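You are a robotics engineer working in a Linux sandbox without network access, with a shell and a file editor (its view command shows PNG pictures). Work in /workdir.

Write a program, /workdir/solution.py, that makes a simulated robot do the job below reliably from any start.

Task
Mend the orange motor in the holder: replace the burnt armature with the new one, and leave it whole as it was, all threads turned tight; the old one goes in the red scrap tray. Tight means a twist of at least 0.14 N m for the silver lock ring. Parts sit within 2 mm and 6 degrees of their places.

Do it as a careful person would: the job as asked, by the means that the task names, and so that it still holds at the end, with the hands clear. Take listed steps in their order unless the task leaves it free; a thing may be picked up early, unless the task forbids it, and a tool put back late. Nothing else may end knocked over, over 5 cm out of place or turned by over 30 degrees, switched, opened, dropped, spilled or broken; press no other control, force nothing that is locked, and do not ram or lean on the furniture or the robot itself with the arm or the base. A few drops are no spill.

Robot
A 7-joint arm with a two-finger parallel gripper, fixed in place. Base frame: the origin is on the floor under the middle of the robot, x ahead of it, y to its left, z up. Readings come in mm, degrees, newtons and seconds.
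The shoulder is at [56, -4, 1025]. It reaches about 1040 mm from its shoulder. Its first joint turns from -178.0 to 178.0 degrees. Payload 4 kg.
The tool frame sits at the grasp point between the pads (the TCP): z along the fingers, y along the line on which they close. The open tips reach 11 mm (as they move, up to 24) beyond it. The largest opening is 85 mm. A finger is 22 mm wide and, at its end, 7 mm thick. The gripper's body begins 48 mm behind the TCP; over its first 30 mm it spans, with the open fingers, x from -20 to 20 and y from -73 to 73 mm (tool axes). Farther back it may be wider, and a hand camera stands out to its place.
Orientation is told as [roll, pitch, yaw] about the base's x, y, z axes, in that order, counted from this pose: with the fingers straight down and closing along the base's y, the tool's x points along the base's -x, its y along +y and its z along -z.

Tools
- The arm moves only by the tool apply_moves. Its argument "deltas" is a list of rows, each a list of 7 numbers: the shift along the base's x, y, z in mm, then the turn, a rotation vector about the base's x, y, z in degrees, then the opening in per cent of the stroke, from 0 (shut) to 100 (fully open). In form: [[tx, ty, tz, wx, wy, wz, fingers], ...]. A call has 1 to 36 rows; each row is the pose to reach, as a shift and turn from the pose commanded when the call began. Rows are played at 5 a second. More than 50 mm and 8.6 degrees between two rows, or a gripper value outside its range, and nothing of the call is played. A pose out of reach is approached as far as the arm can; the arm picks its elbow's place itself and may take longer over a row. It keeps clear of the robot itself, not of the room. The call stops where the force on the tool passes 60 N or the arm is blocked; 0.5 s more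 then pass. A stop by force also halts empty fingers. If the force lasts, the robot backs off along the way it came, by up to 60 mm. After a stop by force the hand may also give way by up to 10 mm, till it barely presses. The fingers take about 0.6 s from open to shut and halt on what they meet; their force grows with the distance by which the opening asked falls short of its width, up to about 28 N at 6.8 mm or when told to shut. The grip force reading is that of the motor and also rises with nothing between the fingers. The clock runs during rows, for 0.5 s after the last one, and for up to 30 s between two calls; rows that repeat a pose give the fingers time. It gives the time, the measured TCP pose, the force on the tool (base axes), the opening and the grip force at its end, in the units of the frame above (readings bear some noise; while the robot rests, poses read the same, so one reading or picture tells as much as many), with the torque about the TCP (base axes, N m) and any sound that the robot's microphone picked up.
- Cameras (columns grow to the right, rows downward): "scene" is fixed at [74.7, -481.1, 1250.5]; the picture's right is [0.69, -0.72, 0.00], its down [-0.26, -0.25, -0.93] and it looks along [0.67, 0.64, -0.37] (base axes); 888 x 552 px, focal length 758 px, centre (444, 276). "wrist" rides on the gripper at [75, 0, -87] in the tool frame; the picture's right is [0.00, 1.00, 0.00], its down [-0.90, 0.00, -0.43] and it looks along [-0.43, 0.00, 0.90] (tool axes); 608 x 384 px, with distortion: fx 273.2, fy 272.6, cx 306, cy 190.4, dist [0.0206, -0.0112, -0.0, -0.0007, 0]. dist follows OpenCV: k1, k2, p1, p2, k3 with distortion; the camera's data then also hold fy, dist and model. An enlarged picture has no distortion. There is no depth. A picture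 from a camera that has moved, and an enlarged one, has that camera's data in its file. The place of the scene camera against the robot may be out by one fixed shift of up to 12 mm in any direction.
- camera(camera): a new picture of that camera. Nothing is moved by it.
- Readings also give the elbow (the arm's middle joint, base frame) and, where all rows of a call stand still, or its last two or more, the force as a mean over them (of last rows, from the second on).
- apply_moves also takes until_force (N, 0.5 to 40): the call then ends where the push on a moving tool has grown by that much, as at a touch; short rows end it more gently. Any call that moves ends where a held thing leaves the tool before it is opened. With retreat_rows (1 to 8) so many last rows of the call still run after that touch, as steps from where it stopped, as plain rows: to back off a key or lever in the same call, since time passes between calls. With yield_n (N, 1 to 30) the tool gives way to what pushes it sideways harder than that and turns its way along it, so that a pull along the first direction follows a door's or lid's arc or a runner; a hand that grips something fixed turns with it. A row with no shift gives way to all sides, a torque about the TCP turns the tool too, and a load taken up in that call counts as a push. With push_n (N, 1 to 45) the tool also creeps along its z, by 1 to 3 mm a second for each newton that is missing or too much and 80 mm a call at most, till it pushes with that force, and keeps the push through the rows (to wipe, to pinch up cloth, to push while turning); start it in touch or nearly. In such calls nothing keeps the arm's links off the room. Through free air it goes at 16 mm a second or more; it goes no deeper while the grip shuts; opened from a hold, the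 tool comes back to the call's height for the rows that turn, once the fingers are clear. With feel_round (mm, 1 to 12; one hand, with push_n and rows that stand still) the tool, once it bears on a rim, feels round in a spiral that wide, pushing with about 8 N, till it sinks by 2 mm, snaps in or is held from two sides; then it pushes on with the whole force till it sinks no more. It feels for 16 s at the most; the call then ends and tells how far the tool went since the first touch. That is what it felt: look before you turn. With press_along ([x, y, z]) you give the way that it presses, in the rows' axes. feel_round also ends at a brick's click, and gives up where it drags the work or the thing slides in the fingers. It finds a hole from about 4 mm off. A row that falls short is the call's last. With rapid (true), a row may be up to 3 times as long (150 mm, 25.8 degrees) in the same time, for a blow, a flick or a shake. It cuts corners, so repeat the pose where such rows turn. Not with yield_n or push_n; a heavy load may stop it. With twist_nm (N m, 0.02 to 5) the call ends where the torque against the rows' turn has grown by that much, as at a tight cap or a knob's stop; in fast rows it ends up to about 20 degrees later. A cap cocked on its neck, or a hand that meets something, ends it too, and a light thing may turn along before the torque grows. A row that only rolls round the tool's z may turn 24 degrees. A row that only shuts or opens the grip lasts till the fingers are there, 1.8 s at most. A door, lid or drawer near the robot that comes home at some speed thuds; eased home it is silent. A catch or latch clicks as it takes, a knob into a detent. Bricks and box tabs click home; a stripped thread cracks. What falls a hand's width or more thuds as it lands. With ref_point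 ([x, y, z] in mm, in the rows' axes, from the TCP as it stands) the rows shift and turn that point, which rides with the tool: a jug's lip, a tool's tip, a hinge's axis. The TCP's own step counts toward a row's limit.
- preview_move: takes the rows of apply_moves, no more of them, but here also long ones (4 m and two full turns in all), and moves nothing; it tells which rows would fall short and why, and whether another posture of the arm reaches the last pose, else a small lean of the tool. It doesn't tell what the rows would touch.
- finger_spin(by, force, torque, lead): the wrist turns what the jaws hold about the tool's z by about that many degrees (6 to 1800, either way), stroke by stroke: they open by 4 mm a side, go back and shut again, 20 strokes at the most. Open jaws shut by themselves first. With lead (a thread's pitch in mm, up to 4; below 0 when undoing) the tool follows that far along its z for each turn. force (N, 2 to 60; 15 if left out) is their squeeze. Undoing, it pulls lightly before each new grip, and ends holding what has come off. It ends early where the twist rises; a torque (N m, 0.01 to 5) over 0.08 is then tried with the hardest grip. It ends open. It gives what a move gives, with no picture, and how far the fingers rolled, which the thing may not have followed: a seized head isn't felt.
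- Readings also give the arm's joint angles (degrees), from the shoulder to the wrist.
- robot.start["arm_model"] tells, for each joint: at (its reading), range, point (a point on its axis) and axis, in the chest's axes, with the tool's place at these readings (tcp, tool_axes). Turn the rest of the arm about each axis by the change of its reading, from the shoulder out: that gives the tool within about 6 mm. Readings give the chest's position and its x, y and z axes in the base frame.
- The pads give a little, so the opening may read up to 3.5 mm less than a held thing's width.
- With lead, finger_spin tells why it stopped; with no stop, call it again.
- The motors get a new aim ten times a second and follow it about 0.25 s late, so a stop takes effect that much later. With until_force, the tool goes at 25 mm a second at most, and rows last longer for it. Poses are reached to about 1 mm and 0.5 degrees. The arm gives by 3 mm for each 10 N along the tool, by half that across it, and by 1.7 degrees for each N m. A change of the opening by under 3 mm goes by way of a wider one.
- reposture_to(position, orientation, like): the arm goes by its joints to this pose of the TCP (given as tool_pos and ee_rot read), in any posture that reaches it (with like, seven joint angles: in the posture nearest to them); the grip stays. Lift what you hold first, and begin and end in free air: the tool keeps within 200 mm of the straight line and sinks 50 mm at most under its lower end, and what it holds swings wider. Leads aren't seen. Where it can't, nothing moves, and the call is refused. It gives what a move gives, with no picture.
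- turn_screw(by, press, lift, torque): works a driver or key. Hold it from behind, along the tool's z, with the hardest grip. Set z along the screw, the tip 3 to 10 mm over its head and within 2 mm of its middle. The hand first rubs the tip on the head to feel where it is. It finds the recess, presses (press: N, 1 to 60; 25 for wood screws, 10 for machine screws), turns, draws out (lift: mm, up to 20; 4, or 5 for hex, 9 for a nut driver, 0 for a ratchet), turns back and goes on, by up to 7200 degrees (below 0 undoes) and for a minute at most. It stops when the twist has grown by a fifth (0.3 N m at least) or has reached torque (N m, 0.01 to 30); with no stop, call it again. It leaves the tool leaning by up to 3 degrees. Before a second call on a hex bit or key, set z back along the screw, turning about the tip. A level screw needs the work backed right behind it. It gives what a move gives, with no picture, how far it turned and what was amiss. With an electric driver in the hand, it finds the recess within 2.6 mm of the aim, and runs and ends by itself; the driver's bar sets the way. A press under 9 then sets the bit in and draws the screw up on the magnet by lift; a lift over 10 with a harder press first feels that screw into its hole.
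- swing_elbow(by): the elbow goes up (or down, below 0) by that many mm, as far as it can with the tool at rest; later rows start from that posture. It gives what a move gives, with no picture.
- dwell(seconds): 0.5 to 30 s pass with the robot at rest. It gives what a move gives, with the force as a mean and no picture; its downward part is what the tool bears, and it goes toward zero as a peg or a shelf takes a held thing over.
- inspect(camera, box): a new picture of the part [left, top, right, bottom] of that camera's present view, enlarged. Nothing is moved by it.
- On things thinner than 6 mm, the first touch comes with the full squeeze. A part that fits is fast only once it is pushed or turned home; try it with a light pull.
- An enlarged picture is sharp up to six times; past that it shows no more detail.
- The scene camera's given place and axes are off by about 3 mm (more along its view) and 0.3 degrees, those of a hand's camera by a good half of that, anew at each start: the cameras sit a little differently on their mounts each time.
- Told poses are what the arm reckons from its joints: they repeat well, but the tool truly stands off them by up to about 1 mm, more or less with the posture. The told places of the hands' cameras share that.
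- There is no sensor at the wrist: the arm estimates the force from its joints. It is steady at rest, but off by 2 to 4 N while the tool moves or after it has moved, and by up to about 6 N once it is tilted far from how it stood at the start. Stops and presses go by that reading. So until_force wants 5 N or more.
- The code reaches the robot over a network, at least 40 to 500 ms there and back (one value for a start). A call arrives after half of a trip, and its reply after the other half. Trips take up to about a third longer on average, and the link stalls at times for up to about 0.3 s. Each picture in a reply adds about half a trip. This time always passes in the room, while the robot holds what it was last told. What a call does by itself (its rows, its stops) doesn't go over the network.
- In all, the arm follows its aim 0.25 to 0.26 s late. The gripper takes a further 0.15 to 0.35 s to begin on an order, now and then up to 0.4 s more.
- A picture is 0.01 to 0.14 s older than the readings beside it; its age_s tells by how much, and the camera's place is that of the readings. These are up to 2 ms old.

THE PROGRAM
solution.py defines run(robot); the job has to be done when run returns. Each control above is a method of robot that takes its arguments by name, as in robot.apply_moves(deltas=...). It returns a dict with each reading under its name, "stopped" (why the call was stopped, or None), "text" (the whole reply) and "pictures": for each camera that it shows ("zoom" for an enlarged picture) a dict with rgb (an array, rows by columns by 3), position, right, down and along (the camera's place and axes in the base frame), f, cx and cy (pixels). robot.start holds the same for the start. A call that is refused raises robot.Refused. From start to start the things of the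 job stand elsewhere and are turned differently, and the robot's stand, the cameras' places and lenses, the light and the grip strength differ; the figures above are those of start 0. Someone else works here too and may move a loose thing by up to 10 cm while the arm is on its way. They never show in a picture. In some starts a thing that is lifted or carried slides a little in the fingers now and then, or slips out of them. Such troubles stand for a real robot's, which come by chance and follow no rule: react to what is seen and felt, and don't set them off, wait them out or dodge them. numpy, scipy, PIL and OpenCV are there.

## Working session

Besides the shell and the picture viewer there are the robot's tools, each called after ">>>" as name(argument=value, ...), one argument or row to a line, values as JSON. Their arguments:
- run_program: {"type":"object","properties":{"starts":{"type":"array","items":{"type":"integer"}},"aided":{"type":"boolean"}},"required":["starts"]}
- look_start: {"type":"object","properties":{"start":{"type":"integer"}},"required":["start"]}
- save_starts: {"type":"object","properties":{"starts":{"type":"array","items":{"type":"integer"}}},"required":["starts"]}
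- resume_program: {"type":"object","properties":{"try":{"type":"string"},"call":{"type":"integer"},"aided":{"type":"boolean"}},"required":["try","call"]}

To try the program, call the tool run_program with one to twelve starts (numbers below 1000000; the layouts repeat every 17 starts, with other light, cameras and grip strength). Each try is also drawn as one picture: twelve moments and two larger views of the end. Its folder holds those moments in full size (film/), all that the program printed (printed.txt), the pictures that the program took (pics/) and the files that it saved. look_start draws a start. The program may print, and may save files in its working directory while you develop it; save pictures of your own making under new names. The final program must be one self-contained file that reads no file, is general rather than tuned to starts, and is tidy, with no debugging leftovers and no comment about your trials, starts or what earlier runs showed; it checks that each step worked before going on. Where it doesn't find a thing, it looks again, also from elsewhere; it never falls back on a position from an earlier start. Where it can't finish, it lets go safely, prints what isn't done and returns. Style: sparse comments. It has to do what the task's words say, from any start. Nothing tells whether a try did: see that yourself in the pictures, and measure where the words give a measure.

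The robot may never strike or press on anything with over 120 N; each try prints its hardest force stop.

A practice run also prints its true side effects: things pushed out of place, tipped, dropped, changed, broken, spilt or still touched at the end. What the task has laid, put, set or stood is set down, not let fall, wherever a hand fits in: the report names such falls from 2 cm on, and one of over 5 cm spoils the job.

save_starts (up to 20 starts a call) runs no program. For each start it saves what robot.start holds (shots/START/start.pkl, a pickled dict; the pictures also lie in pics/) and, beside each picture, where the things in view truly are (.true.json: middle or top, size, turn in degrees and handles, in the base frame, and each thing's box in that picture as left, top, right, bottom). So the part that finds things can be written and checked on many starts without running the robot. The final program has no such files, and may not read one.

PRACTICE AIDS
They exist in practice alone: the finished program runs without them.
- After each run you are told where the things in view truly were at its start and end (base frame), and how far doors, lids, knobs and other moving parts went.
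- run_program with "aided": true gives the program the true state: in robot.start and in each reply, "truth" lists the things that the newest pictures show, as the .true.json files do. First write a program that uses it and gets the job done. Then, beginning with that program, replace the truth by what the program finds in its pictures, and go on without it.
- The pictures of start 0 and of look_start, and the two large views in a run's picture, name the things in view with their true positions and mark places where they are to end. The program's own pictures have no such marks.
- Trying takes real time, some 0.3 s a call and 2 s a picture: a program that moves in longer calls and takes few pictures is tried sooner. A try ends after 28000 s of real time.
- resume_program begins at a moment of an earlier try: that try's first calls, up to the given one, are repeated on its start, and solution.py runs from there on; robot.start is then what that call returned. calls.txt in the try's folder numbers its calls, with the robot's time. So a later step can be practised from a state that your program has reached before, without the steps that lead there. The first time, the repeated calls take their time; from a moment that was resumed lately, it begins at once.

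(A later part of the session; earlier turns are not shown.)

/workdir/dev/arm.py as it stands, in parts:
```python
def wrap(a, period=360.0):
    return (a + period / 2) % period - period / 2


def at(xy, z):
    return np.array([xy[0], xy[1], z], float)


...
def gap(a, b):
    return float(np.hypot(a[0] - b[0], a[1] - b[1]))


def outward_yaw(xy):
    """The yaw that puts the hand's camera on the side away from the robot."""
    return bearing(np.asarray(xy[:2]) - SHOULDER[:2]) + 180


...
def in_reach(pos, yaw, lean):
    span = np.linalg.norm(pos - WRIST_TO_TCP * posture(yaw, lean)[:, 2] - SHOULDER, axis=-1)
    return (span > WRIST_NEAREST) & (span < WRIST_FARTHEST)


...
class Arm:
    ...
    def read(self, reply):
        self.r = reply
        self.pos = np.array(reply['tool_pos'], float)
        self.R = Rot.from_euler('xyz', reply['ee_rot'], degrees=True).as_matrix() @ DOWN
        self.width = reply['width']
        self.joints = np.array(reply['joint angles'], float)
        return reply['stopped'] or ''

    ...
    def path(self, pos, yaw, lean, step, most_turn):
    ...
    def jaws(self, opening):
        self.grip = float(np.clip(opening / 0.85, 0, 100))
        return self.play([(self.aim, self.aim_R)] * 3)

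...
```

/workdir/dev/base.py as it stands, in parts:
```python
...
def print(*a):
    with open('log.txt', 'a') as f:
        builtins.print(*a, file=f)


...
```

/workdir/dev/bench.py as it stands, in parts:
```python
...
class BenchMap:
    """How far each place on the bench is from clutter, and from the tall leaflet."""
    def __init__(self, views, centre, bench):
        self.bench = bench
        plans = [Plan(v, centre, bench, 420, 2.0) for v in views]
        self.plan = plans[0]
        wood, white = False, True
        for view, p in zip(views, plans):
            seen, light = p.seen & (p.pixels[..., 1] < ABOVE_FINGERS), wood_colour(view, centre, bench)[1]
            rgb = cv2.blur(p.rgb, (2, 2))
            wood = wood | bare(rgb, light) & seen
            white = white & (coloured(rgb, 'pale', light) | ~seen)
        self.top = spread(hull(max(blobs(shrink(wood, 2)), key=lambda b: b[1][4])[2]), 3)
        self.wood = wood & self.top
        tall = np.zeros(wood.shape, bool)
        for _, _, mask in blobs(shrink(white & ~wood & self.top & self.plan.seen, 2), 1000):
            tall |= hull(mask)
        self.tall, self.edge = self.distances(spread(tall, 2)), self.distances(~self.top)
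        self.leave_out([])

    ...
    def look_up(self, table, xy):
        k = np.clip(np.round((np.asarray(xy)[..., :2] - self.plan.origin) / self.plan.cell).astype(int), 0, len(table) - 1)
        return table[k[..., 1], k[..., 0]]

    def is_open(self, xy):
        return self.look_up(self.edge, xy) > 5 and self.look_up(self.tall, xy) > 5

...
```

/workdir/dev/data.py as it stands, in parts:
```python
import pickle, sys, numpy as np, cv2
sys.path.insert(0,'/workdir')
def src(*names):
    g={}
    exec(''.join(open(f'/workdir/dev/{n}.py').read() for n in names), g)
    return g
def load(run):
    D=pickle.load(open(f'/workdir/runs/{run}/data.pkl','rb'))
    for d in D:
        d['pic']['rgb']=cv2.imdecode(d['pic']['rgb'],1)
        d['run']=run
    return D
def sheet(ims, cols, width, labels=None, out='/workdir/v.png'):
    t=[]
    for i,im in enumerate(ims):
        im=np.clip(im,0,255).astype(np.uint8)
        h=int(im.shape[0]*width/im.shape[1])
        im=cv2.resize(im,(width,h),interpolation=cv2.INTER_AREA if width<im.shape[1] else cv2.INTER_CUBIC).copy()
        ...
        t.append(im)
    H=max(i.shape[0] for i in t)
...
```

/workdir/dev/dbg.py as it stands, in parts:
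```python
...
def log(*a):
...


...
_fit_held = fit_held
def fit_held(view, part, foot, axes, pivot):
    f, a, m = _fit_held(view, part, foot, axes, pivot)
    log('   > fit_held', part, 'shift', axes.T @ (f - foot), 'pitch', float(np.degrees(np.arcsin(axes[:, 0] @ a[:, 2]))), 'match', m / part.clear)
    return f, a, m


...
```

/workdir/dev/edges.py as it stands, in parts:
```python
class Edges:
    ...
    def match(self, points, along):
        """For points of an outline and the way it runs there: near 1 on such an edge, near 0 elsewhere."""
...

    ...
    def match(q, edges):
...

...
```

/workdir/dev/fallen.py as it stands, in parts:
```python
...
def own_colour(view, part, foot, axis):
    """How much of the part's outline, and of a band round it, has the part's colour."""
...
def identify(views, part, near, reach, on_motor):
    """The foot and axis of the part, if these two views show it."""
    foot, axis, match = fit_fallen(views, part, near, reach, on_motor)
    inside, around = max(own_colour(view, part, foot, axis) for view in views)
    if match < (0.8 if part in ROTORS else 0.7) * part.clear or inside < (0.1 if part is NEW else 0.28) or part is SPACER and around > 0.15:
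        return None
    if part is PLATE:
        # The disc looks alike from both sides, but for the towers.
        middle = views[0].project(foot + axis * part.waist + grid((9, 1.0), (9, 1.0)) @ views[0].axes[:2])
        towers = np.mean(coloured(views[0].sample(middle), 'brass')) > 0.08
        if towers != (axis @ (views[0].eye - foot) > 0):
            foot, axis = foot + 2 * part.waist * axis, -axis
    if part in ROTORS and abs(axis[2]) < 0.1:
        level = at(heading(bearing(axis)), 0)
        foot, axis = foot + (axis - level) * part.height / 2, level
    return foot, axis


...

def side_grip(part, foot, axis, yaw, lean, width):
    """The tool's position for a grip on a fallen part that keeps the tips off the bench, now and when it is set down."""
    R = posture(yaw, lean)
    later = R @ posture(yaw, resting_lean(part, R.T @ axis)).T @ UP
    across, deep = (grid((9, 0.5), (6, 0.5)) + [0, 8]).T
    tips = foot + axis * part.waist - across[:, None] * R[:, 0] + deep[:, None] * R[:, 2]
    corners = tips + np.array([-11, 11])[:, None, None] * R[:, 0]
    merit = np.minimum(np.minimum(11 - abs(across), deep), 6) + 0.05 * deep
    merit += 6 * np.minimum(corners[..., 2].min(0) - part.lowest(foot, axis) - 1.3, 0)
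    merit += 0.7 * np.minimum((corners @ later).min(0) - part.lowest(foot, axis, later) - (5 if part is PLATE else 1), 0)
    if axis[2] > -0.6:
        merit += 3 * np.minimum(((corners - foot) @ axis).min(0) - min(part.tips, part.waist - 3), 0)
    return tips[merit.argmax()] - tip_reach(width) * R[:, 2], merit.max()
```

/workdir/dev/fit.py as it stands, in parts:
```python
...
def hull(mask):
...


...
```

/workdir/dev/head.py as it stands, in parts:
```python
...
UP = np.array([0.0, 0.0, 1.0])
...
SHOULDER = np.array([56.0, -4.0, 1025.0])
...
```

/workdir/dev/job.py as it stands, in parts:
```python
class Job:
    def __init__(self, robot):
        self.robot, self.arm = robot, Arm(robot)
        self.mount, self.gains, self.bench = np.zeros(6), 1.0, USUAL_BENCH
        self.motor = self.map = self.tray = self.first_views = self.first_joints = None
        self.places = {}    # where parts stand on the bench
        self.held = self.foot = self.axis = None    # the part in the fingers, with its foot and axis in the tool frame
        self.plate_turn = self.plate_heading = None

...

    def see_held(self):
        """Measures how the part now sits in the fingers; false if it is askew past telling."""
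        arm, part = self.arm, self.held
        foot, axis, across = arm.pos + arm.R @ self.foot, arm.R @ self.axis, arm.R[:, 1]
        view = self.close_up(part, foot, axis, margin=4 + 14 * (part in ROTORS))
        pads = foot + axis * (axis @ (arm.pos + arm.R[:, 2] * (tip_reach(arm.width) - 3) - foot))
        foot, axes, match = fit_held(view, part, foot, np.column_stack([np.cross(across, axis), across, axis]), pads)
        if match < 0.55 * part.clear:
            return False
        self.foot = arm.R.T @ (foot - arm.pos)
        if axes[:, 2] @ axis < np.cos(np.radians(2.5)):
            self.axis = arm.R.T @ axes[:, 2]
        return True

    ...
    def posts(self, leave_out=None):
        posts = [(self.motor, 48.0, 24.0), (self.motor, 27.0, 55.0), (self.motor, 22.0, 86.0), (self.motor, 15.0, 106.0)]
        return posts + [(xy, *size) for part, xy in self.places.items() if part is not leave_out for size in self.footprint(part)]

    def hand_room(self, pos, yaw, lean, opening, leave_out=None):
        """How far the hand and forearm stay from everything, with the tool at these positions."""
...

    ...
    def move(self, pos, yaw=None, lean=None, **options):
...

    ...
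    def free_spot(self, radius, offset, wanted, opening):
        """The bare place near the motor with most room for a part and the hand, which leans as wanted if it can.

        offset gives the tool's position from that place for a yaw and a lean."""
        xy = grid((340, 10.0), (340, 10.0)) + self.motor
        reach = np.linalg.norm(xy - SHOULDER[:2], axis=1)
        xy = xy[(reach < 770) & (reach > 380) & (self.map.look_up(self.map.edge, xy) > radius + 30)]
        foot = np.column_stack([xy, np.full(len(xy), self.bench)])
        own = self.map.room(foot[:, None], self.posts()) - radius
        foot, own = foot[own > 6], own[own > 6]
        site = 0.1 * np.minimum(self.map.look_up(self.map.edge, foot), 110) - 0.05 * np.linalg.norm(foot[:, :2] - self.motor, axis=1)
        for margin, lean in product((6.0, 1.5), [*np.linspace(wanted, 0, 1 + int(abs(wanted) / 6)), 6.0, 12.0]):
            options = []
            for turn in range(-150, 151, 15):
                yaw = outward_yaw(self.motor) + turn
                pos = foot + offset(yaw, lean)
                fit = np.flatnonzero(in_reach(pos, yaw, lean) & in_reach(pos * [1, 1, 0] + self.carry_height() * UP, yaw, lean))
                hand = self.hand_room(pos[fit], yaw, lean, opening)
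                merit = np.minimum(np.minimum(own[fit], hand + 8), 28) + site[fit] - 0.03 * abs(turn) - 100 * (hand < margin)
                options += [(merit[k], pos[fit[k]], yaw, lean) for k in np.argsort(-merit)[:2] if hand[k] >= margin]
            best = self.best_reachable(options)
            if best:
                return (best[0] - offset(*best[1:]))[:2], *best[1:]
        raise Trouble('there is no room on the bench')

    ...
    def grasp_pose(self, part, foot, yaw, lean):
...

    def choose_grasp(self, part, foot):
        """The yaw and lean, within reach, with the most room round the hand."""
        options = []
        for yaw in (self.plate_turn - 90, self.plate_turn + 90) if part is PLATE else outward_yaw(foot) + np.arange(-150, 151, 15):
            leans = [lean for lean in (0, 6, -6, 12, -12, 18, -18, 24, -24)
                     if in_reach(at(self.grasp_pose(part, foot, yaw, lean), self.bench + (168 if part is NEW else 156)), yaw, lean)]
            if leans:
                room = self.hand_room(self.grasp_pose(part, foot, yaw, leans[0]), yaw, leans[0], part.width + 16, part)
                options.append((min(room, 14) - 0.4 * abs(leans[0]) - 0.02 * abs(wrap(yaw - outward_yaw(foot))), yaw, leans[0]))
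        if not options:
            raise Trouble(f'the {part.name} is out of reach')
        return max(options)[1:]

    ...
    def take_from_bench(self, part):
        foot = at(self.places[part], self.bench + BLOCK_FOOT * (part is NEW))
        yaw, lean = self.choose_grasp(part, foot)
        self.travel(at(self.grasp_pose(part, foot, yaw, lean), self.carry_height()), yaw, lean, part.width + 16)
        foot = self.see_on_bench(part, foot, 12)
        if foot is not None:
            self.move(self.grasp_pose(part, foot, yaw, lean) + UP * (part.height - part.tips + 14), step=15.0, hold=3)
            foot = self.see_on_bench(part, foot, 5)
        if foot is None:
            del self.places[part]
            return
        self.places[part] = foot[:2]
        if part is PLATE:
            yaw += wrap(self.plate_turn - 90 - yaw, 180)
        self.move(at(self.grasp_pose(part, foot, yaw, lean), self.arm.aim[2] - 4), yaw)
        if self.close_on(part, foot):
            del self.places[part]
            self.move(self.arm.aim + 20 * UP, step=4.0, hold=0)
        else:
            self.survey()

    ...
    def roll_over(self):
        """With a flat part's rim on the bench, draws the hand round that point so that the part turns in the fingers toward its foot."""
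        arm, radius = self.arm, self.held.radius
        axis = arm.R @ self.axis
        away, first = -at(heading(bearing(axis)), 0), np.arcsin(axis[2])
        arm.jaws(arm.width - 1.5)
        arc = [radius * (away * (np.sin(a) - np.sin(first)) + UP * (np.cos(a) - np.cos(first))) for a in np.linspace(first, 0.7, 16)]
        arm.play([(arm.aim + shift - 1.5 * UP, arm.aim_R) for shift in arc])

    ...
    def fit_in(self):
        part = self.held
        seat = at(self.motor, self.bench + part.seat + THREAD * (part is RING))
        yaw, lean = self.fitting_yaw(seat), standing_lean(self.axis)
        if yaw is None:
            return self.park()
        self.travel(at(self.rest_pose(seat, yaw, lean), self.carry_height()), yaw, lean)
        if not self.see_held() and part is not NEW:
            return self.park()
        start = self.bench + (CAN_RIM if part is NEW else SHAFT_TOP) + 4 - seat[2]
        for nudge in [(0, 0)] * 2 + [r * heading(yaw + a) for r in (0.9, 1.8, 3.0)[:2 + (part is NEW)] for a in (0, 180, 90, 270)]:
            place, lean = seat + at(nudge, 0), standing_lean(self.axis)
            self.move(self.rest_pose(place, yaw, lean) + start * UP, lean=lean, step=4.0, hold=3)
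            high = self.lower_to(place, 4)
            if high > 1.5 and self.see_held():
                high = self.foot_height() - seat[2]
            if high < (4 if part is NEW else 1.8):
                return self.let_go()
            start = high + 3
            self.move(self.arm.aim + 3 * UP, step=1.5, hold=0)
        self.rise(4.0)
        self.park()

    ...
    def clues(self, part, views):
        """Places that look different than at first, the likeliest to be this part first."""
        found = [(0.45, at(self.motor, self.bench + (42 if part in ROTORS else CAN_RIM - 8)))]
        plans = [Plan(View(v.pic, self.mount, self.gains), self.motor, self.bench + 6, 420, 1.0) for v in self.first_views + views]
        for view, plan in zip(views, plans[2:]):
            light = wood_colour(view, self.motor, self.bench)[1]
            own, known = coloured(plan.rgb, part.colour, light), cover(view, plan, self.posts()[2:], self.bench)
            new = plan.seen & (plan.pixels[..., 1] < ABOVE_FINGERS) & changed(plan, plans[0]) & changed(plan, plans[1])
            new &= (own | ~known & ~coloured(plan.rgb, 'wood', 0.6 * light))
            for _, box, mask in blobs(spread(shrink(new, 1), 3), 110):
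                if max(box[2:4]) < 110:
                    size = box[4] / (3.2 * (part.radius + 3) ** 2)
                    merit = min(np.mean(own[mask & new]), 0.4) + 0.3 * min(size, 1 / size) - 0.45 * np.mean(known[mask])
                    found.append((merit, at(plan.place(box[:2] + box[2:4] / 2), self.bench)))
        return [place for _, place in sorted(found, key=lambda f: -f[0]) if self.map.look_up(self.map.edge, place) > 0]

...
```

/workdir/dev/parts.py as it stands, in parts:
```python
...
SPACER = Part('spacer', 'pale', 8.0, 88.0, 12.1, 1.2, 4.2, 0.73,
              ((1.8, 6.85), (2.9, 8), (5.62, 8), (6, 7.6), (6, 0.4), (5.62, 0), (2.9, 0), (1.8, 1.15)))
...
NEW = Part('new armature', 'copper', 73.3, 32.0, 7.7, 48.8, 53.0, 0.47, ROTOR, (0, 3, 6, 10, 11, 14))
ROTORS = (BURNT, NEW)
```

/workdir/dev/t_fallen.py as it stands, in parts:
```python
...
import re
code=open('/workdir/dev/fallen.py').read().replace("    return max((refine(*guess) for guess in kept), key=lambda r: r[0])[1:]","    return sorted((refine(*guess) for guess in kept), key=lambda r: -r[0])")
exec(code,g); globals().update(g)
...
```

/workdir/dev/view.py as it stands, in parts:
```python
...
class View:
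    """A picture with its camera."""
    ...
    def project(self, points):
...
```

```bash
cd /workdir && cat dev/edges.py | sed -n 55,114p; cat dev/events.py; ls runs | tr '\n' ' '; grep -h -A1 "see_held<fit_in" runs/018_start*/log.txt runs/02[89]_start*/log.txt | grep "fit_held" | awk '{print}' | sed -e 's/   > fit_held //' | python3 -c "
import sys,re,collections,numpy as np
D=collections.defaultdict(list)
for l in sys.stdin:
    m=re.match(r'(.*) shift (\[.*\]) pitch (\S+) match (\S+)',l)
    if m and float(m[4])>0.8: D[m[1]].append(eval(m[2])[2])
for k,v in D.items(): print(k,np.sort(np.round(v,1)).tolist())
"
```

```text
                a = bearing(eye) + side * np.degrees(np.arccos(r / np.hypot(*eye[:2])))
                points += [at(r * heading(a), z) for z in np.linspace(h + 1, h0 - 1, count)]
                along += [UP] * count
    points, along = np.array(points), np.array(along)
    sight = (eye - points) / np.linalg.norm(eye - points, axis=1, keepdims=True)
    seen = ~solid(part, points[:, None] + sight[:, None] * np.geomspace(0.4, 45, 60)[:, None]).any(1)
    return foot + points[seen] @ axes.T, along[seen] @ axes.T


def grid(*ranges):
    return np.stack(np.meshgrid(*[np.arange(-int(half / step), int(half / step) + 1) * step for half, step in ranges]), -1).reshape(-1, len(ranges))


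def fit_outline(view, part, foot, axes, reach, leeway=np.eye(3)):
    """Shifts the part, by up to reach along the rows of leeway, to where its outline matches best."""
    scale = view.K[0, 0] / view.depth(foot + axes[:, 2] * part.height)
    step = max(0.3, 0.8 / scale, max(reach) / 40)
    for step, spans in ((step, reach), (step / 4, np.minimum(reach, step * 1.1))):
        points, along = outline(part, foot, axes, view.eye)
        shifts = grid(*[(span, step) for span in spans]) @ leeway
        edges = Edges(view, max(1.2, 0.7 * step * scale))
        match = np.concatenate([edges.match(points + s[:, None], along).mean(-1) for s in np.array_split(shifts, len(shifts) // 4000 + 1)])
        foot = foot + shifts[match.argmax()]
    return foot, match.max()


def fit_held(view, part, foot, axes, pivot):
    """The pose of a part that may have slid down, or swung about, the grip at pivot; the y of axes is the closing line."""
    points, along = outline(part, np.zeros(3), np.eye(3), axes.T @ (view.eye - foot))
    slide = min(part.height - part.tips + 3, 20.0)
    slack = np.array([1.0, 0.7, 8.0, 4.0])

    def pose(q):
        turned = axes @ Rot.from_euler('y', q[3], degrees=True).as_matrix()
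        return pivot + axes @ q[:3] + turned @ (axes.T @ (foot - pivot)), turned

    def match(q, edges):
        place, turned = pose(q)
        return edges.match(place + points @ turned.T, along @ turned.T).mean()

    def cost(q, edges):
        return 0.02 * np.sum(np.log1p((q / slack) ** 2)) - match(q, edges)

    coarse, fine = Edges(view, max(1.2, 0.25 * view.K[0, 0] / view.depth(pivot))), Edges(view, 1.3)
    tries = np.insert(grid((1.0, 0.5), (slide, 0.5), (12.0, 3.0)), 1, 0, axis=1)
    q = min(tries[tries[:, 2] < 3.5], key=lambda q: cost(q, coarse))
    for edges in (coarse, fine):
        first = q + np.vstack([np.zeros(4), np.diag([0.3, 0.3, 0.4, 1.0])])
        q = minimize(cost, q, (edges,), 'Nelder-Mead', options={'initial_simplex': first, 'xatol': 0.03, 'fatol': 1e-3}).x
    return *pose(q), match(q, fine)


def tower_heading(view, foot):
    """The heading of the line through the brush plate's two towers, if they show."""
    u, v = np.linspace(6, 10.6, 5), np.linspace(-2.6, 2.6, 5)
    points = np.array([(a, b, PLATE.height) for a in (5.3, 11.35) for b in v] + [(a, b, PLATE.height) for b in (-3.6, 3.6) for a in u])
    along = np.repeat(np.eye(3)[[1, 0]], 10, axis=0)
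    turns = Rot.from_euler('z', np.arange(360)[:, None], degrees=True).as_matrix().transpose(0, 2, 1)
    match = Edges(view, 2.0).match(foot + points @ turns, along @ turns).mean(-1).reshape(2, 180).mean(0)
    return float(match.argmax()) if match.max() > 0.4 else None
import sys,glob,re
for f in sorted(glob.glob(f'/workdir/runs/{sys.argv[1]}*/log.txt')):
    L=open(f).read().splitlines(); ev=[]; last=''; n=''
    for l in L:
        m=re.match(r'(\d+) t=\S* (\S+) (\S*) \[([^]]*)\]',l)
        if m: n,last,part=m[1],m[3],m[4]
        if '!!' in l and 'TOUCH' not in l and 'finger_spin' not in l: ev.append(f"{n} {last.split('<')[0]} {part}: {l.split('!!')[1][:60]}")
        if 'TOUCH' in l and not re.search(r' (lower_to|feel_bench|scrap|touch_down)',l): ev.append(f"{n} touch in {last}")
        if '> clues' in l: ev.append(f"{n} search {part}")
        if '> detour' in l: ev.append(f"{n} detour")
        m=re.search(r'> lower_to \[\] (\S+)',l)
        if m and abs(float(m[1]))>1.6: ev.append(f"{n} {last.split('<')[1]} {part} high {m[1]}")
        m=re.search(r'fit_held (.*) shift \[(.*)\] pitch (\S+) match (\S+)',l)
        if m:
            s=[float(x) for x in m[2].split(',')]
            if max(map(abs,s))>2 or abs(float(m[3]))>4 or float(m[4])<0.7: ev.append(f"{n} held {m[1]} {s} p{m[3]} m{m[4]}")
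        if re.search(r'see_in_motor .* None',l): ev.append(f"{n} not in motor {part}")
        if re.search(r'(spot_is_bare|burnt_is_in_tray) .* False',l): ev.append(f"{n} {l.split()[1]} False")
    spins=[re.search(r'rolled: (\S+)',l)[1][:-2]+('T' if 'torque' in l else '') for l in L if 'finger_spin' in l]
    print(f.split('/')[-2], 'DONE' if L[-1]=='DONE' else 'FAILED', ' '.join(spins)); 
    if ev: print('    '+'; '.join(ev)[:int(sys.argv[2]) if len(sys.argv)>2 else 900])
002_start1 003_start1 004_start1 005_start1 006_start1 007_start1 008_start1 009_start1 010_start1 011_start1 012_start0 012_start12 012_start13 012_start15 012_start4 012_start5 014_start15 014_start5 015_start1 015_start10 015_start11 015_start13 015_start14 015_start2 015_start3 015_start4 015_start6 015_start7 015_start8 015_start9 016_start2 017_start11 017_start13 017_start14 018_start114 018_start115 018_start116 018_start117 018_start118 018_start119 018_start120 018_start121 018_start122 018_start123 018_start124 018_start125 019_start120 020_start120 021_start120 022_start120 023_start120 024_start120 025_start120 026_start120 027_start120 028_start17 028_start18 028_start19 028_start20 028_start21 028_start22 029_start17 029_start18 029_start21 029_start23 029_start24 029_start25 029_start26 029_start27 new armature [-1.4, -1.3, -1.1, -0.9, -0.8, -0.8, -0.7, -0.6, -0.4, -0.3, -0.2, -0.1, -0.1, 0.0, -0.0, 0.2, 0.3, 0.3, 0.4]
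brush plate [-2.9, -0.6, -0.5, -0.4, -0.3, -0.2, -0.2, -0.1, -0.0, -0.0, 0.1, 0.2, 0.3, 0.4, 0.4, 0.5, 0.5, 0.6, 0.7, 1.5]
end bell [-0.7, -0.6, -0.6, -0.5, -0.4, -0.4, -0.3, -0.0, -0.0, 0.0, 0.1, 0.1, 0.1, 0.1, 0.2, 0.3, 0.6, 0.6, 0.6]
lock ring [-2.8, -1.6, -1.3, -1.0, -0.9, -0.8, -0.7, -0.6, -0.6, -0.5, -0.5, -0.5, -0.4, -0.4, -0.4, -0.3, -0.1, -0.1, -0.0, 0.1, 0.1, 0.2, 0.3, 0.4, 0.7]
spacer [-1.4, -1.4, -1.2, -1.1, -0.8, -0.7, -0.5, -0.4, -0.3, 0.0, 0.2, 0.3, 0.5, 0.6, 1.0]
```

```bash
cd /workdir && python3 - <<'E'
import glob,re
C={'spacer':.73,'lock ring':.68,'end bell':.8,'brush plate':.75,'new armature':.47,'burnt armature':.4}
import collections
R=collections.defaultdict(list); N=collections.defaultdict(list)
for f in sorted(glob.glob('runs/02*/log.txt')):
    L=open(f).read().splitlines()
    for a,b in zip(L,L[1:]):
        m=re.match(r"   > fit_fallen \['(.*)'\] (.*)",a)
        if m:
            v=eval(m[2]); s=round(v[2]/C[m[1]],2)
            if 'None' not in b: R[m[1]].append((s,round(v[0][2]),round(v[1][2],1),f[5:8]+f[14:-8]))
            elif s>0.85: N[m[1]].append((s,round(v[0][2]),round(v[1][2],1),f[5:8]+f[14:-8]))
for k in R:
    seen=set(); out=[]
    for r in sorted(R[k]):
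        if (r[1]//5,r[2],r[3]) not in seen: out.append(r); seen.add((r[1]//5,r[2],r[3]))
    print(k,'ACCEPT',' '.join('%s/%s/%s/%s'%r for r in out)); print('   REJECT',' '.join('%s/%s/%s/%s'%r for r in sorted(set(N[k]))))
E
cat dev/view.py dev/fit.py
```

```text
end bell ACCEPT 0.9/777/-0.2/021120 0.99/760/1.0/021120 0.99/760/1.0/02921 0.99/780/-1.0/021120 1.0/846/0.9/02923 1.01/761/1.0/02918 1.02/761/1.0/02925 1.02/846/0.9/02819
   REJECT 
spacer ACCEPT 0.75/785/-0.1/02927 0.77/784/-0.1/02927 0.81/784/-0.2/02927 0.89/767/0.0/02925 1.03/761/1.0/02925 1.08/760/1.0/021120 1.12/760/1.0/02927
   REJECT 0.9/764/0.2/02925 1.11/759/1.0/02927 1.14/760/1.0/02927
lock ring ACCEPT 0.76/782/-0.0/022120 0.93/771/-1.0/022120 0.94/782/0.0/023120 0.94/782/0.0/026120 1.18/760/1.0/026120
   REJECT 0.9/848/-1.0/025120 0.99/771/-1.0/025120
brush plate ACCEPT 0.63/776/0.1/024120 0.68/788/-0.2/024120 0.71/778/-0.2/024120 0.72/775/0.0/024120 0.92/771/0.8/02924 1.0/760/1.0/02925 1.01/758/1.0/026120 1.01/768/0.8/02924 1.03/760/1.0/026120 1.04/758/1.0/022120 1.04/758/1.0/025120 1.04/762/1.0/02923 1.05/759/1.0/023120 1.07/759/1.0/02921 1.08/758/1.0/02820 1.08/760/1.0/02822 1.09/761/1.0/02924 1.12/767/1.0/026120 1.12/770/0.8/02925 1.13/766/1.0/02925 1.15/766/1.0/02924
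   REJECT 
new armature ACCEPT 0.81/779/0.2/02923 0.94/779/0.1/02923 0.94/780/0.1/02923 0.98/780/0.2/02923 1.04/790/0.0/027120
   REJECT 1.11/774/0.1/02818 1.11/774/0.1/02923 1.13/774/0.1/02923 1.15/774/0.1/02923


def remount(pic, mount):
    """The camera's place and axes, corrected by a shift along the tool's axes and a turn about its own."""
    axes = np.array([pic['right'], pic['down'], pic['along']], float)
    return pic['position'] + axes.T @ EYE_AXES @ mount[:3], Rot.from_rotvec(mount[3:], degrees=True).as_matrix() @ axes


class View:
    """A picture with its camera."""

    def __init__(self, pic, mount=np.zeros(6), gains=1.0):
        self.pic = pic
        self.rgb = np.asarray(pic['rgb'], np.float32) * np.asarray(gains, np.float32)
        self.eye, self.axes = remount(pic, mount)
        self.K = np.array([[pic['f'], 0, pic['cx']], [0, pic.get('fy', pic['f']), pic['cy']], [0, 0, 1]], float)
        self.dist = np.array(pic.get('dist', np.zeros(5)), float)

    def depth(self, points):
        return (np.asarray(points, float) - self.eye) @ self.axes[2]

    def project(self, points):
        v = (np.asarray(points, float) - self.eye) @ self.axes.T
        z = np.maximum(v[..., 2], 1e-3)
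        x, y = np.clip(v[..., 0] / z, -2, 2), np.clip(v[..., 1] / z, -2, 2)
        k1, k2, p1, p2, k3 = self.dist
        r2 = x * x + y * y
        radial = 1 + r2 * (k1 + r2 * (k2 + r2 * k3))
        xd = x * radial + 2 * p1 * x * y + p2 * (r2 + 2 * x * x)
        yd = y * radial + 2 * p2 * x * y + p1 * (r2 + 2 * y * y)
        return np.stack([self.K[0, 0] * xd + self.K[0, 2], self.K[1, 1] * yd + self.K[1, 2]], -1) - 0.5

    def on_level(self, pixels, z):
        """Where the rays through these pixels meet the level z."""
        px = np.asarray(pixels, float) + 0.5
        xy = cv2.undistortPoints(px.reshape(-1, 1, 2), self.K, self.dist).reshape(px.shape)
        ray = np.concatenate([xy, np.ones(xy.shape[:-1] + (1,))], -1) @ self.axes
        return self.eye + ray * ((z - self.eye[2]) / ray[..., 2:])

    def sample(self, pixels, image=None):
        px = np.asarray(pixels, np.float32)
        image = self.rgb if image is None else image
        grid = px.reshape(-1, px.shape[-2] if px.ndim > 1 else 1, 2)
        out = cv2.remap(image, grid, None, cv2.INTER_LINEAR, borderMode=cv2.BORDER_CONSTANT, borderValue=0)
        return out.reshape(px.shape[:-1] + image.shape[2:])

    def inside(self, pixels, margin=0):
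        h, w = self.rgb.shape[:2]
        return np.all((pixels >= margin) & (pixels <= np.array([w, h]) - 1 - margin), -1)


def hues(rgb):
    green = rgb[..., 1] + 5
    return np.log((rgb[..., 0] + 5) / green), np.log((rgb[..., 2] + 5) / green)


def coloured(rgb, name, light=WOOD[1]):
    """Which pixels have the named colour; light is the green value of the bench in this picture."""
    r, b = hues(rgb)
    level = rgb[..., 1] / light
    return {'blue': lambda: (b > 0.45) & (r < -0.2),
            'green': lambda: (r < -0.3) & (b < -0.05),
            'red': lambda: (r > 0.7) & (b > -0.3),
            'copper': lambda: (r > 0.5) & (b < -0.5),
            'brass': lambda: (r > 0.0) & (r < 0.45) & (b < -0.55),
            'grey': lambda: (np.abs(r) < 0.12) & (b > -0.17) & (b < 0.25) & (level > 0.33),
            'pale': lambda: coloured(rgb, 'grey', light) & (level > 0.55),
            'dark': lambda: (rgb.max(-1) < 0.45 * light) & (np.abs(r) < 0.45),
            'wood': lambda: (np.abs(r - 0.19) < 0.11) & (np.abs(b + 0.28) < 0.16) & (level > 0.55)}[name]()


def spread(mask, cells):
    return cv2.dilate(mask.astype(np.uint8), cv2.getStructuringElement(cv2.MORPH_ELLIPSE, (2 * cells + 1,) * 2)) > 0


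def shrink(mask, cells):
    return ~spread(~mask, cells)


def hull(mask):
    corners = cv2.convexHull(np.argwhere(mask)[:, ::-1].astype(np.int32))
    return cv2.fillConvexPoly(np.zeros(mask.shape, np.uint8), corners, 1) > 0


def blobs(mask, least=1):
    n, labels, stats, centres = cv2.connectedComponentsWithStats(mask.astype(np.uint8))
    return [(centres[k], stats[k], labels == k) for k in range(1, n) if stats[k, 4] >= least]


class Plan:
    """A view redrawn from straight above, true to scale at the level z."""

    def __init__(self, view, centre, z, half, cell):
        self.cell, self.z = cell, z
        n = int(half / cell)
        self.origin = np.asarray(centre[:2], float) - n * cell
        k = np.arange(2 * n + 1) * cell
        self.xy = np.stack(np.meshgrid(k, k), -1) + self.origin
        self.pixels = view.project(np.dstack([self.xy, np.full(self.xy.shape[:2], z)]))
        self.seen = view.inside(self.pixels)
        self.rgb = view.sample(self.pixels)

    def place(self, cell):
        return self.origin + np.asarray(cell, float) * self.cell


def trace(view, points, outward, reach, contrast):
    """Finds the edge near each model point; gives its pixel, the image normal and its strength."""
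    t = np.linspace(-reach, reach, 2 * int(np.ceil(reach / 0.1)) + 1)
    line = view.project(points[:, None] + outward[:, None] * t[:, None])
    c = gaussian_filter1d(view.sample(line), 1.5, axis=1, order=1, mode='nearest')
    g = np.linalg.norm(c, axis=-1) if contrast is None else -c @ contrast
    g[~view.inside(line, 2)] = 0
    k = np.clip((g * (1 - 0.4 * (t / reach) ** 2)).argmax(1), 1, len(t) - 2)
    i = np.arange(len(k))
    lo, mid, hi = g[i, k - 1], g[i, k], g[i, k + 1]
    sub = np.clip(0.5 * (hi - lo) / np.maximum(2 * mid - lo - hi, 1e-6), -1, 1)
    return points + outward * (t[k] + sub * (t[1] - t[0]))[:, None], mid
```

```bash
cd /workdir && cat > dev/t_sp.py <<'E'
import sys,re,glob; sys.path.insert(0,'/workdir/dev')
from data import *
g=src('head','arm','view','fit','parts','edges','fallen','bench','calib','job'); globals().update(g)
ims=[];labs=[]
for run in ['029_start25','029_start27','021_start120','024_start120','023_start120']:
    D={d['n']:d for d in load(run)}; n=0
    for l in open(f'runs/{run}/log.txt'):
        m=re.match(r'(\d+) ',l)
        if m: n=int(m[1])
        m=re.match(r"   > fit_fallen \['spacer'\] (.*)",l)
        if m:
            foot,axis,match=eval(m[1]); foot=np.array(foot); axis=np.array(axis)/np.linalg.norm(axis)
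            if match/.73<0.8 or n-2 not in D: continue
            V=[View(D[k]['pic'],D[k]['mount'],D[k]['gains']) for k in (n-2,n)]
            t=D[n]['truth'].get('spacer',{}).get('centre',[0,0,0])
            print(len(ims),run,n,round(match/.73,2),foot.round(),axis[2].round(1),[np.round(own_colour(v,SPACER,foot,axis),2).tolist() for v in V],'TRUE' if gap(t,foot)<8 else '')
            c=V[0].project(foot+4*axis).astype(int); ims.append(np.pad(V[0].rgb,((80,80),(80,80),(0,0)))[c[1]:c[1]+160,c[0]:c[0]+160]); labs.append(len(labs))
sheet(ims,8,140,labs)
E
python3 dev/t_sp.py
```

```text
0 029_start25 104 0.89 [738. -36. 767.] 0.0 [[0.95, 0.0], [0.91, 0.0]] TRUE
1 029_start25 128 1.03 [560.  94. 761.] 1.0 [[0.92, 0.0], [0.92, 0.0]] TRUE
2 029_start25 371 0.9 [547. 395. 764.] 0.2 [[0.96, 0.63], [0.97, 0.64]] 
3 029_start25 375 1.05 [560.  95. 762.] 1.0 [[0.91, 0.0], [0.91, 0.0]] TRUE
4 029_start27 97 1.15 [ 275. -518.  762.] 1.0 [[0.91, 0.0], [0.88, 0.0]] TRUE
5 029_start27 198 1.12 [ 239. -507.  760.] 1.0 [[0.9, 0.14], [0.88, 0.14]] TRUE
6 029_start27 222 1.14 [ 237. -503.  760.] 1.0 [[0.91, 0.19], [0.89, 0.19]] TRUE
7 029_start27 238 0.81 [ 189. -588.  784.] -0.2 [[0.29, 0.03], [0.3, 0.04]] 
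8 029_start27 274 0.81 [ 189. -589.  784.] -0.1 [[0.26, 0.02], [0.41, 0.06]] 
9 029_start27 314 1.11 [ 237. -503.  759.] 1.0 [[0.91, 0.19], [0.89, 0.19]] TRUE
10 029_start27 326 0.81 [ 385. -442.  848.] 0.1 [[0.01, 0.09], [0.01, 0.04]] 
11 029_start27 340 0.84 [ 667. -275.  791.] -0.0 [[0.08, 0.37], [0.11, 0.03]] 
12 029_start27 355 0.82 [ 189. -591.  783.] -0.1 [[0.22, 0.01], [0.15, 0.01]] 
13 021_start120 105 1.08 [ 686. -208.  760.] 1.0 [[0.92, 0.0], [0.91, 0.04]] TRUE
```

View /workdir/v.png

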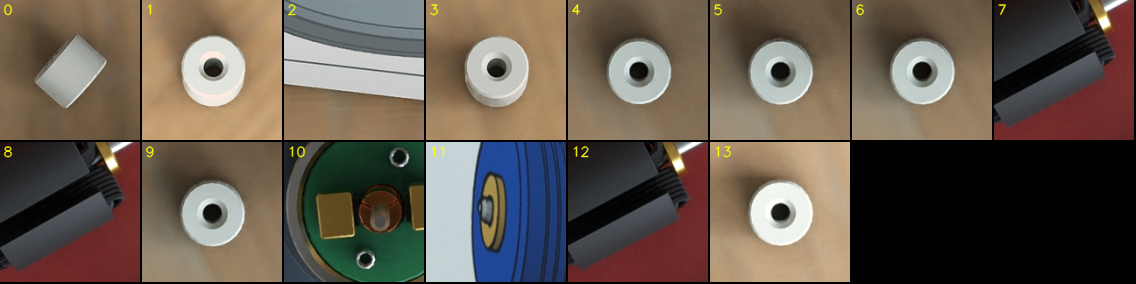

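```bash
cd /workdir && cp dev/job.py dev/job_029.py && python3 - <<'E'
def sub(f,a,b):
    s=open(f).read(); assert s.count(a)==1,(f,a,s.count(a)); open(f,'w').write(s.replace(a,b))
sub('dev/fallen.py',"""    if match < (0.8 if part in ROTORS else 0.7) * part.clear or inside < (0.1 if part is NEW else 0.28) or part is SPACER and around > 0.15:
        return None
""","""    if match < (0.8 if part in ROTORS else 0.7) * part.clear or inside < {NEW: 0.1, SPACER: 0.55}.get(part, 0.28):
        return None
    if part is SPACER and around > 0.45:
        return None
""")
sub('dev/fallen.py',"""def side_grip(part, foot, axis, yaw, lean, width):""","""def side_grip(part, foot, axis, yaw, lean, waist, width):""")
sub('dev/fallen.py',"""    tips = foot + axis * part.waist - across""","""    tips = foot + axis * waist - across""")
sub('dev/fallen.py',"""min(part.tips, part.waist - 3), 0)""","""min(part.tips, waist - 14 if width > 20 and part in ROTORS else waist - 3), 0)""")
sub('dev/edges.py','''def fit_held(view, part, foot, axes, pivot):
    """The pose of a part that may have slid down, or swung about, the grip at pivot; the y of axes is the closing line."""''',
'''def fit_held(view, part, foot, axes, pivot, higher):
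    """The pose of a part that may have slid down, or swung about, the grip at pivot, or may sit so much higher than thought.

    The y of axes is the closing line."""''')
sub('dev/edges.py',"""        return 0.02 * np.sum(np.log1p((q / slack) ** 2)) - match(q, edges)""","""        return 0.02 * np.sum(np.log1p((q / slack) ** 2)) + 0.3 * max(q[2] - higher, 0) - match(q, edges)""")
sub('dev/edges.py',"""tries[tries[:, 2] < 3.5]""","""tries[tries[:, 2] <= higher]""")
sub('dev/dbg.py',"""def fit_held(view, part, foot, axes, pivot):
    f, a, m = _fit_held(view, part, foot, axes, pivot)""","""def fit_held(view, part, foot, axes, pivot, higher):
    f, a, m = _fit_held(view, part, foot, axes, pivot, higher)""")
J='dev/job.py'
sub(J,"    def see_held(self):","    def see_held(self, higher=3.0):")
sub(J,"across, axis]), pads)","across, axis]), pads, higher)")
sub(J,"if not self.see_held() and part is not NEW:","if not self.see_held(0.3) and part is not NEW:")
sub(J,"if high > 1.5 and self.see_held():","if high > 1.5 and self.see_held(0.0):")
sub(J,"        arm.jaws(arm.width - 1.5)\n","")
sub(J,'''            leans = [lean for lean in (0, 6, -6, 12, -12, 18, -18, 24, -24)
                     if in_reach(at(self.grasp_pose(part, foot, yaw, lean), self.bench + (168 if part is NEW else 156)), yaw, lean)]
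            if leans:
                room = self.hand_room(self.grasp_pose(part, foot, yaw, leans[0]), yaw, leans[0], part.width + 16, part)
                options.append((min(room, 14) - 0.4 * abs(leans[0]) - 0.02 * abs(wrap(yaw - outward_yaw(foot))), yaw, leans[0]))
''','''            for lean in range(-24, 25, 6):
                pos = self.grasp_pose(part, foot, yaw, lean)
                if in_reach(at(pos, self.bench + (168 if part is NEW else 156)), yaw, lean):
                    room = self.hand_room(pos, yaw, lean, part.width + 16, part)
                    options.append((min(room, 14) + 3 * min(room - 3, 0) - 0.8 * abs(lean) - 0.02 * abs(wrap(yaw - outward_yaw(foot))), yaw, lean))
''')
sub(J,"""(self.map.look_up(self.map.edge, xy) > radius + 30)]""","""(self.map.look_up(self.map.edge, xy) > radius + 30) & (self.map.look_up(self.map.tall, xy) > 52)]""")
# block remembered
sub(J,"self.motor = self.map = self.tray = self.first_views = self.first_joints = None","self.motor = self.map = self.tray = self.block = self.first_views = self.first_joints = None")
sub(J,'''        return posts + [(xy, *size) for part''','''        posts += [(self.block, 34.0, 21.0)] * (self.block is not None)
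        return posts + [(xy, *size) for part''')
sub(J,'''            del self.places[part]
            self.move(self.arm.aim + 20 * UP''','''            self.block = foot[:2] if part is NEW else self.block
            del self.places[part]
            self.move(self.arm.aim + 20 * UP''')
sub('dev/bench.py',"""            tall |= hull(mask)
""","""            # What lies behind the leaflet is not seen, and counts as part of it.
            cells = np.argwhere(mask)[:, ::-1]
            corners = cv2.convexHull(np.vstack([cells, 4 * cells - 3 * (len(mask) // 2)]).astype(np.int32))
            tall |= cv2.fillConvexPoly(np.zeros(mask.shape, np.uint8), corners, 1) > 0
""")
sub(J,"if self.map.look_up(self.map.edge, place) > 0]","if self.map.is_open(place)]")
E
grep -n "posts()" dev/job.py; cat > dev/t_maps.py <<'E'
import sys,glob; sys.path.insert(0,'/workdir/dev')
from data import *
g=src('head','arm','view','fit','parts','edges','fallen','bench','calib','job'); globals().update(g)
ims=[];labs=[]
for run in sys.argv[1:]:
    D=[d for d in load(run) if d['where'].startswith('overlook<survey')][:4]
    d=D[-1]
    views=[View(x['pic'],d['mount'],d['gains']) for x in D[-2:]][::-1]
    m=BenchMap(views,d['motor'],d['bench'])
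    o=m.plan.rgb.copy(); o[m.clutter<0.1]=[255,0,0]; o[m.tall<0.1]=o[m.tall<0.1]*0.4+[0,0,150]; o[~m.top]*=0.5
    cv2.line(o,(210,210),tuple(map(int,(SHOULDER[:2]-m.plan.origin)/2)),(0,255,0),1)
    ims.append(o[::-1]); labs.append(run[9:]+' %d'%m.look_up(m.tall,d['motor']))
sheet(ims,6,230,labs)
E
python3 dev/t_maps.py 018_start{114..125} 029_start{17,24,25,26,27} 028_start19
```

```text
250:        own = self.map.room(foot[:, None], self.posts()) - radius
432:            others = [post for post in self.posts() if post[0] is not self.motor]
509:            own, known = coloured(plan.rgb, part.colour, light), cover(view, plan, self.posts()[2:], self.bench)
```

View /workdir/v.png

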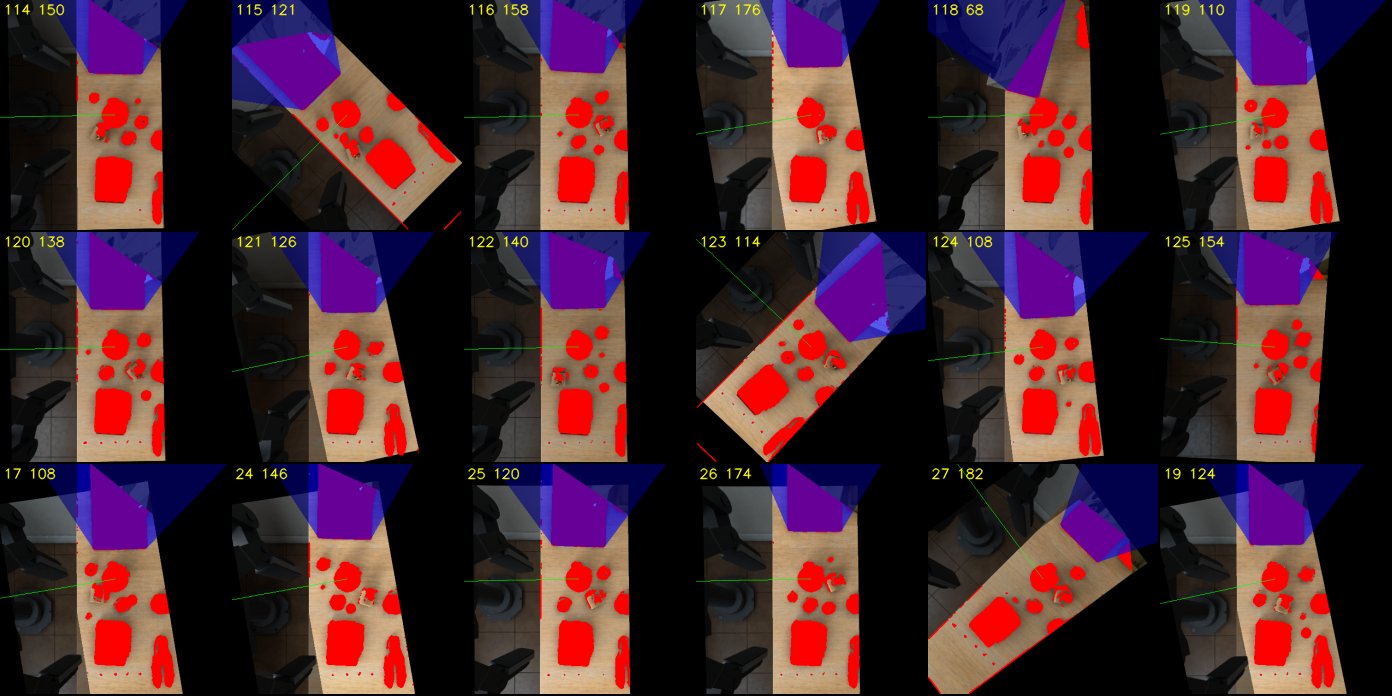

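```bash
cd /workdir && python3 - <<'E'
import sys; sys.path.insert(0,'dev')
from data import *
D=[d for d in load('018_start118') if d['where'].startswith('overlook<survey')][:4]
sheet([d['pic']['rgb'] for d in D],2,600,[d['n'] for d in D]); print(D[-1]['motor'])
E
grep -h "leaflet" shots/16/pics/*scene*.true.json | head -3; python3 -c "
import json,glob
for s in (16,33):
  for f in glob.glob(f'/workdir/shots/{s}/pics/*scene*.true.json'):
    d=json.load(open(f)); 
    for t in (d if isinstance(d,list) else d.get('things',[])):
        if 'leaflet' in t['name'] or 'holder' in t['name']: print(s,t)
"
```

```text
[630.56483897   4.75483134]
```

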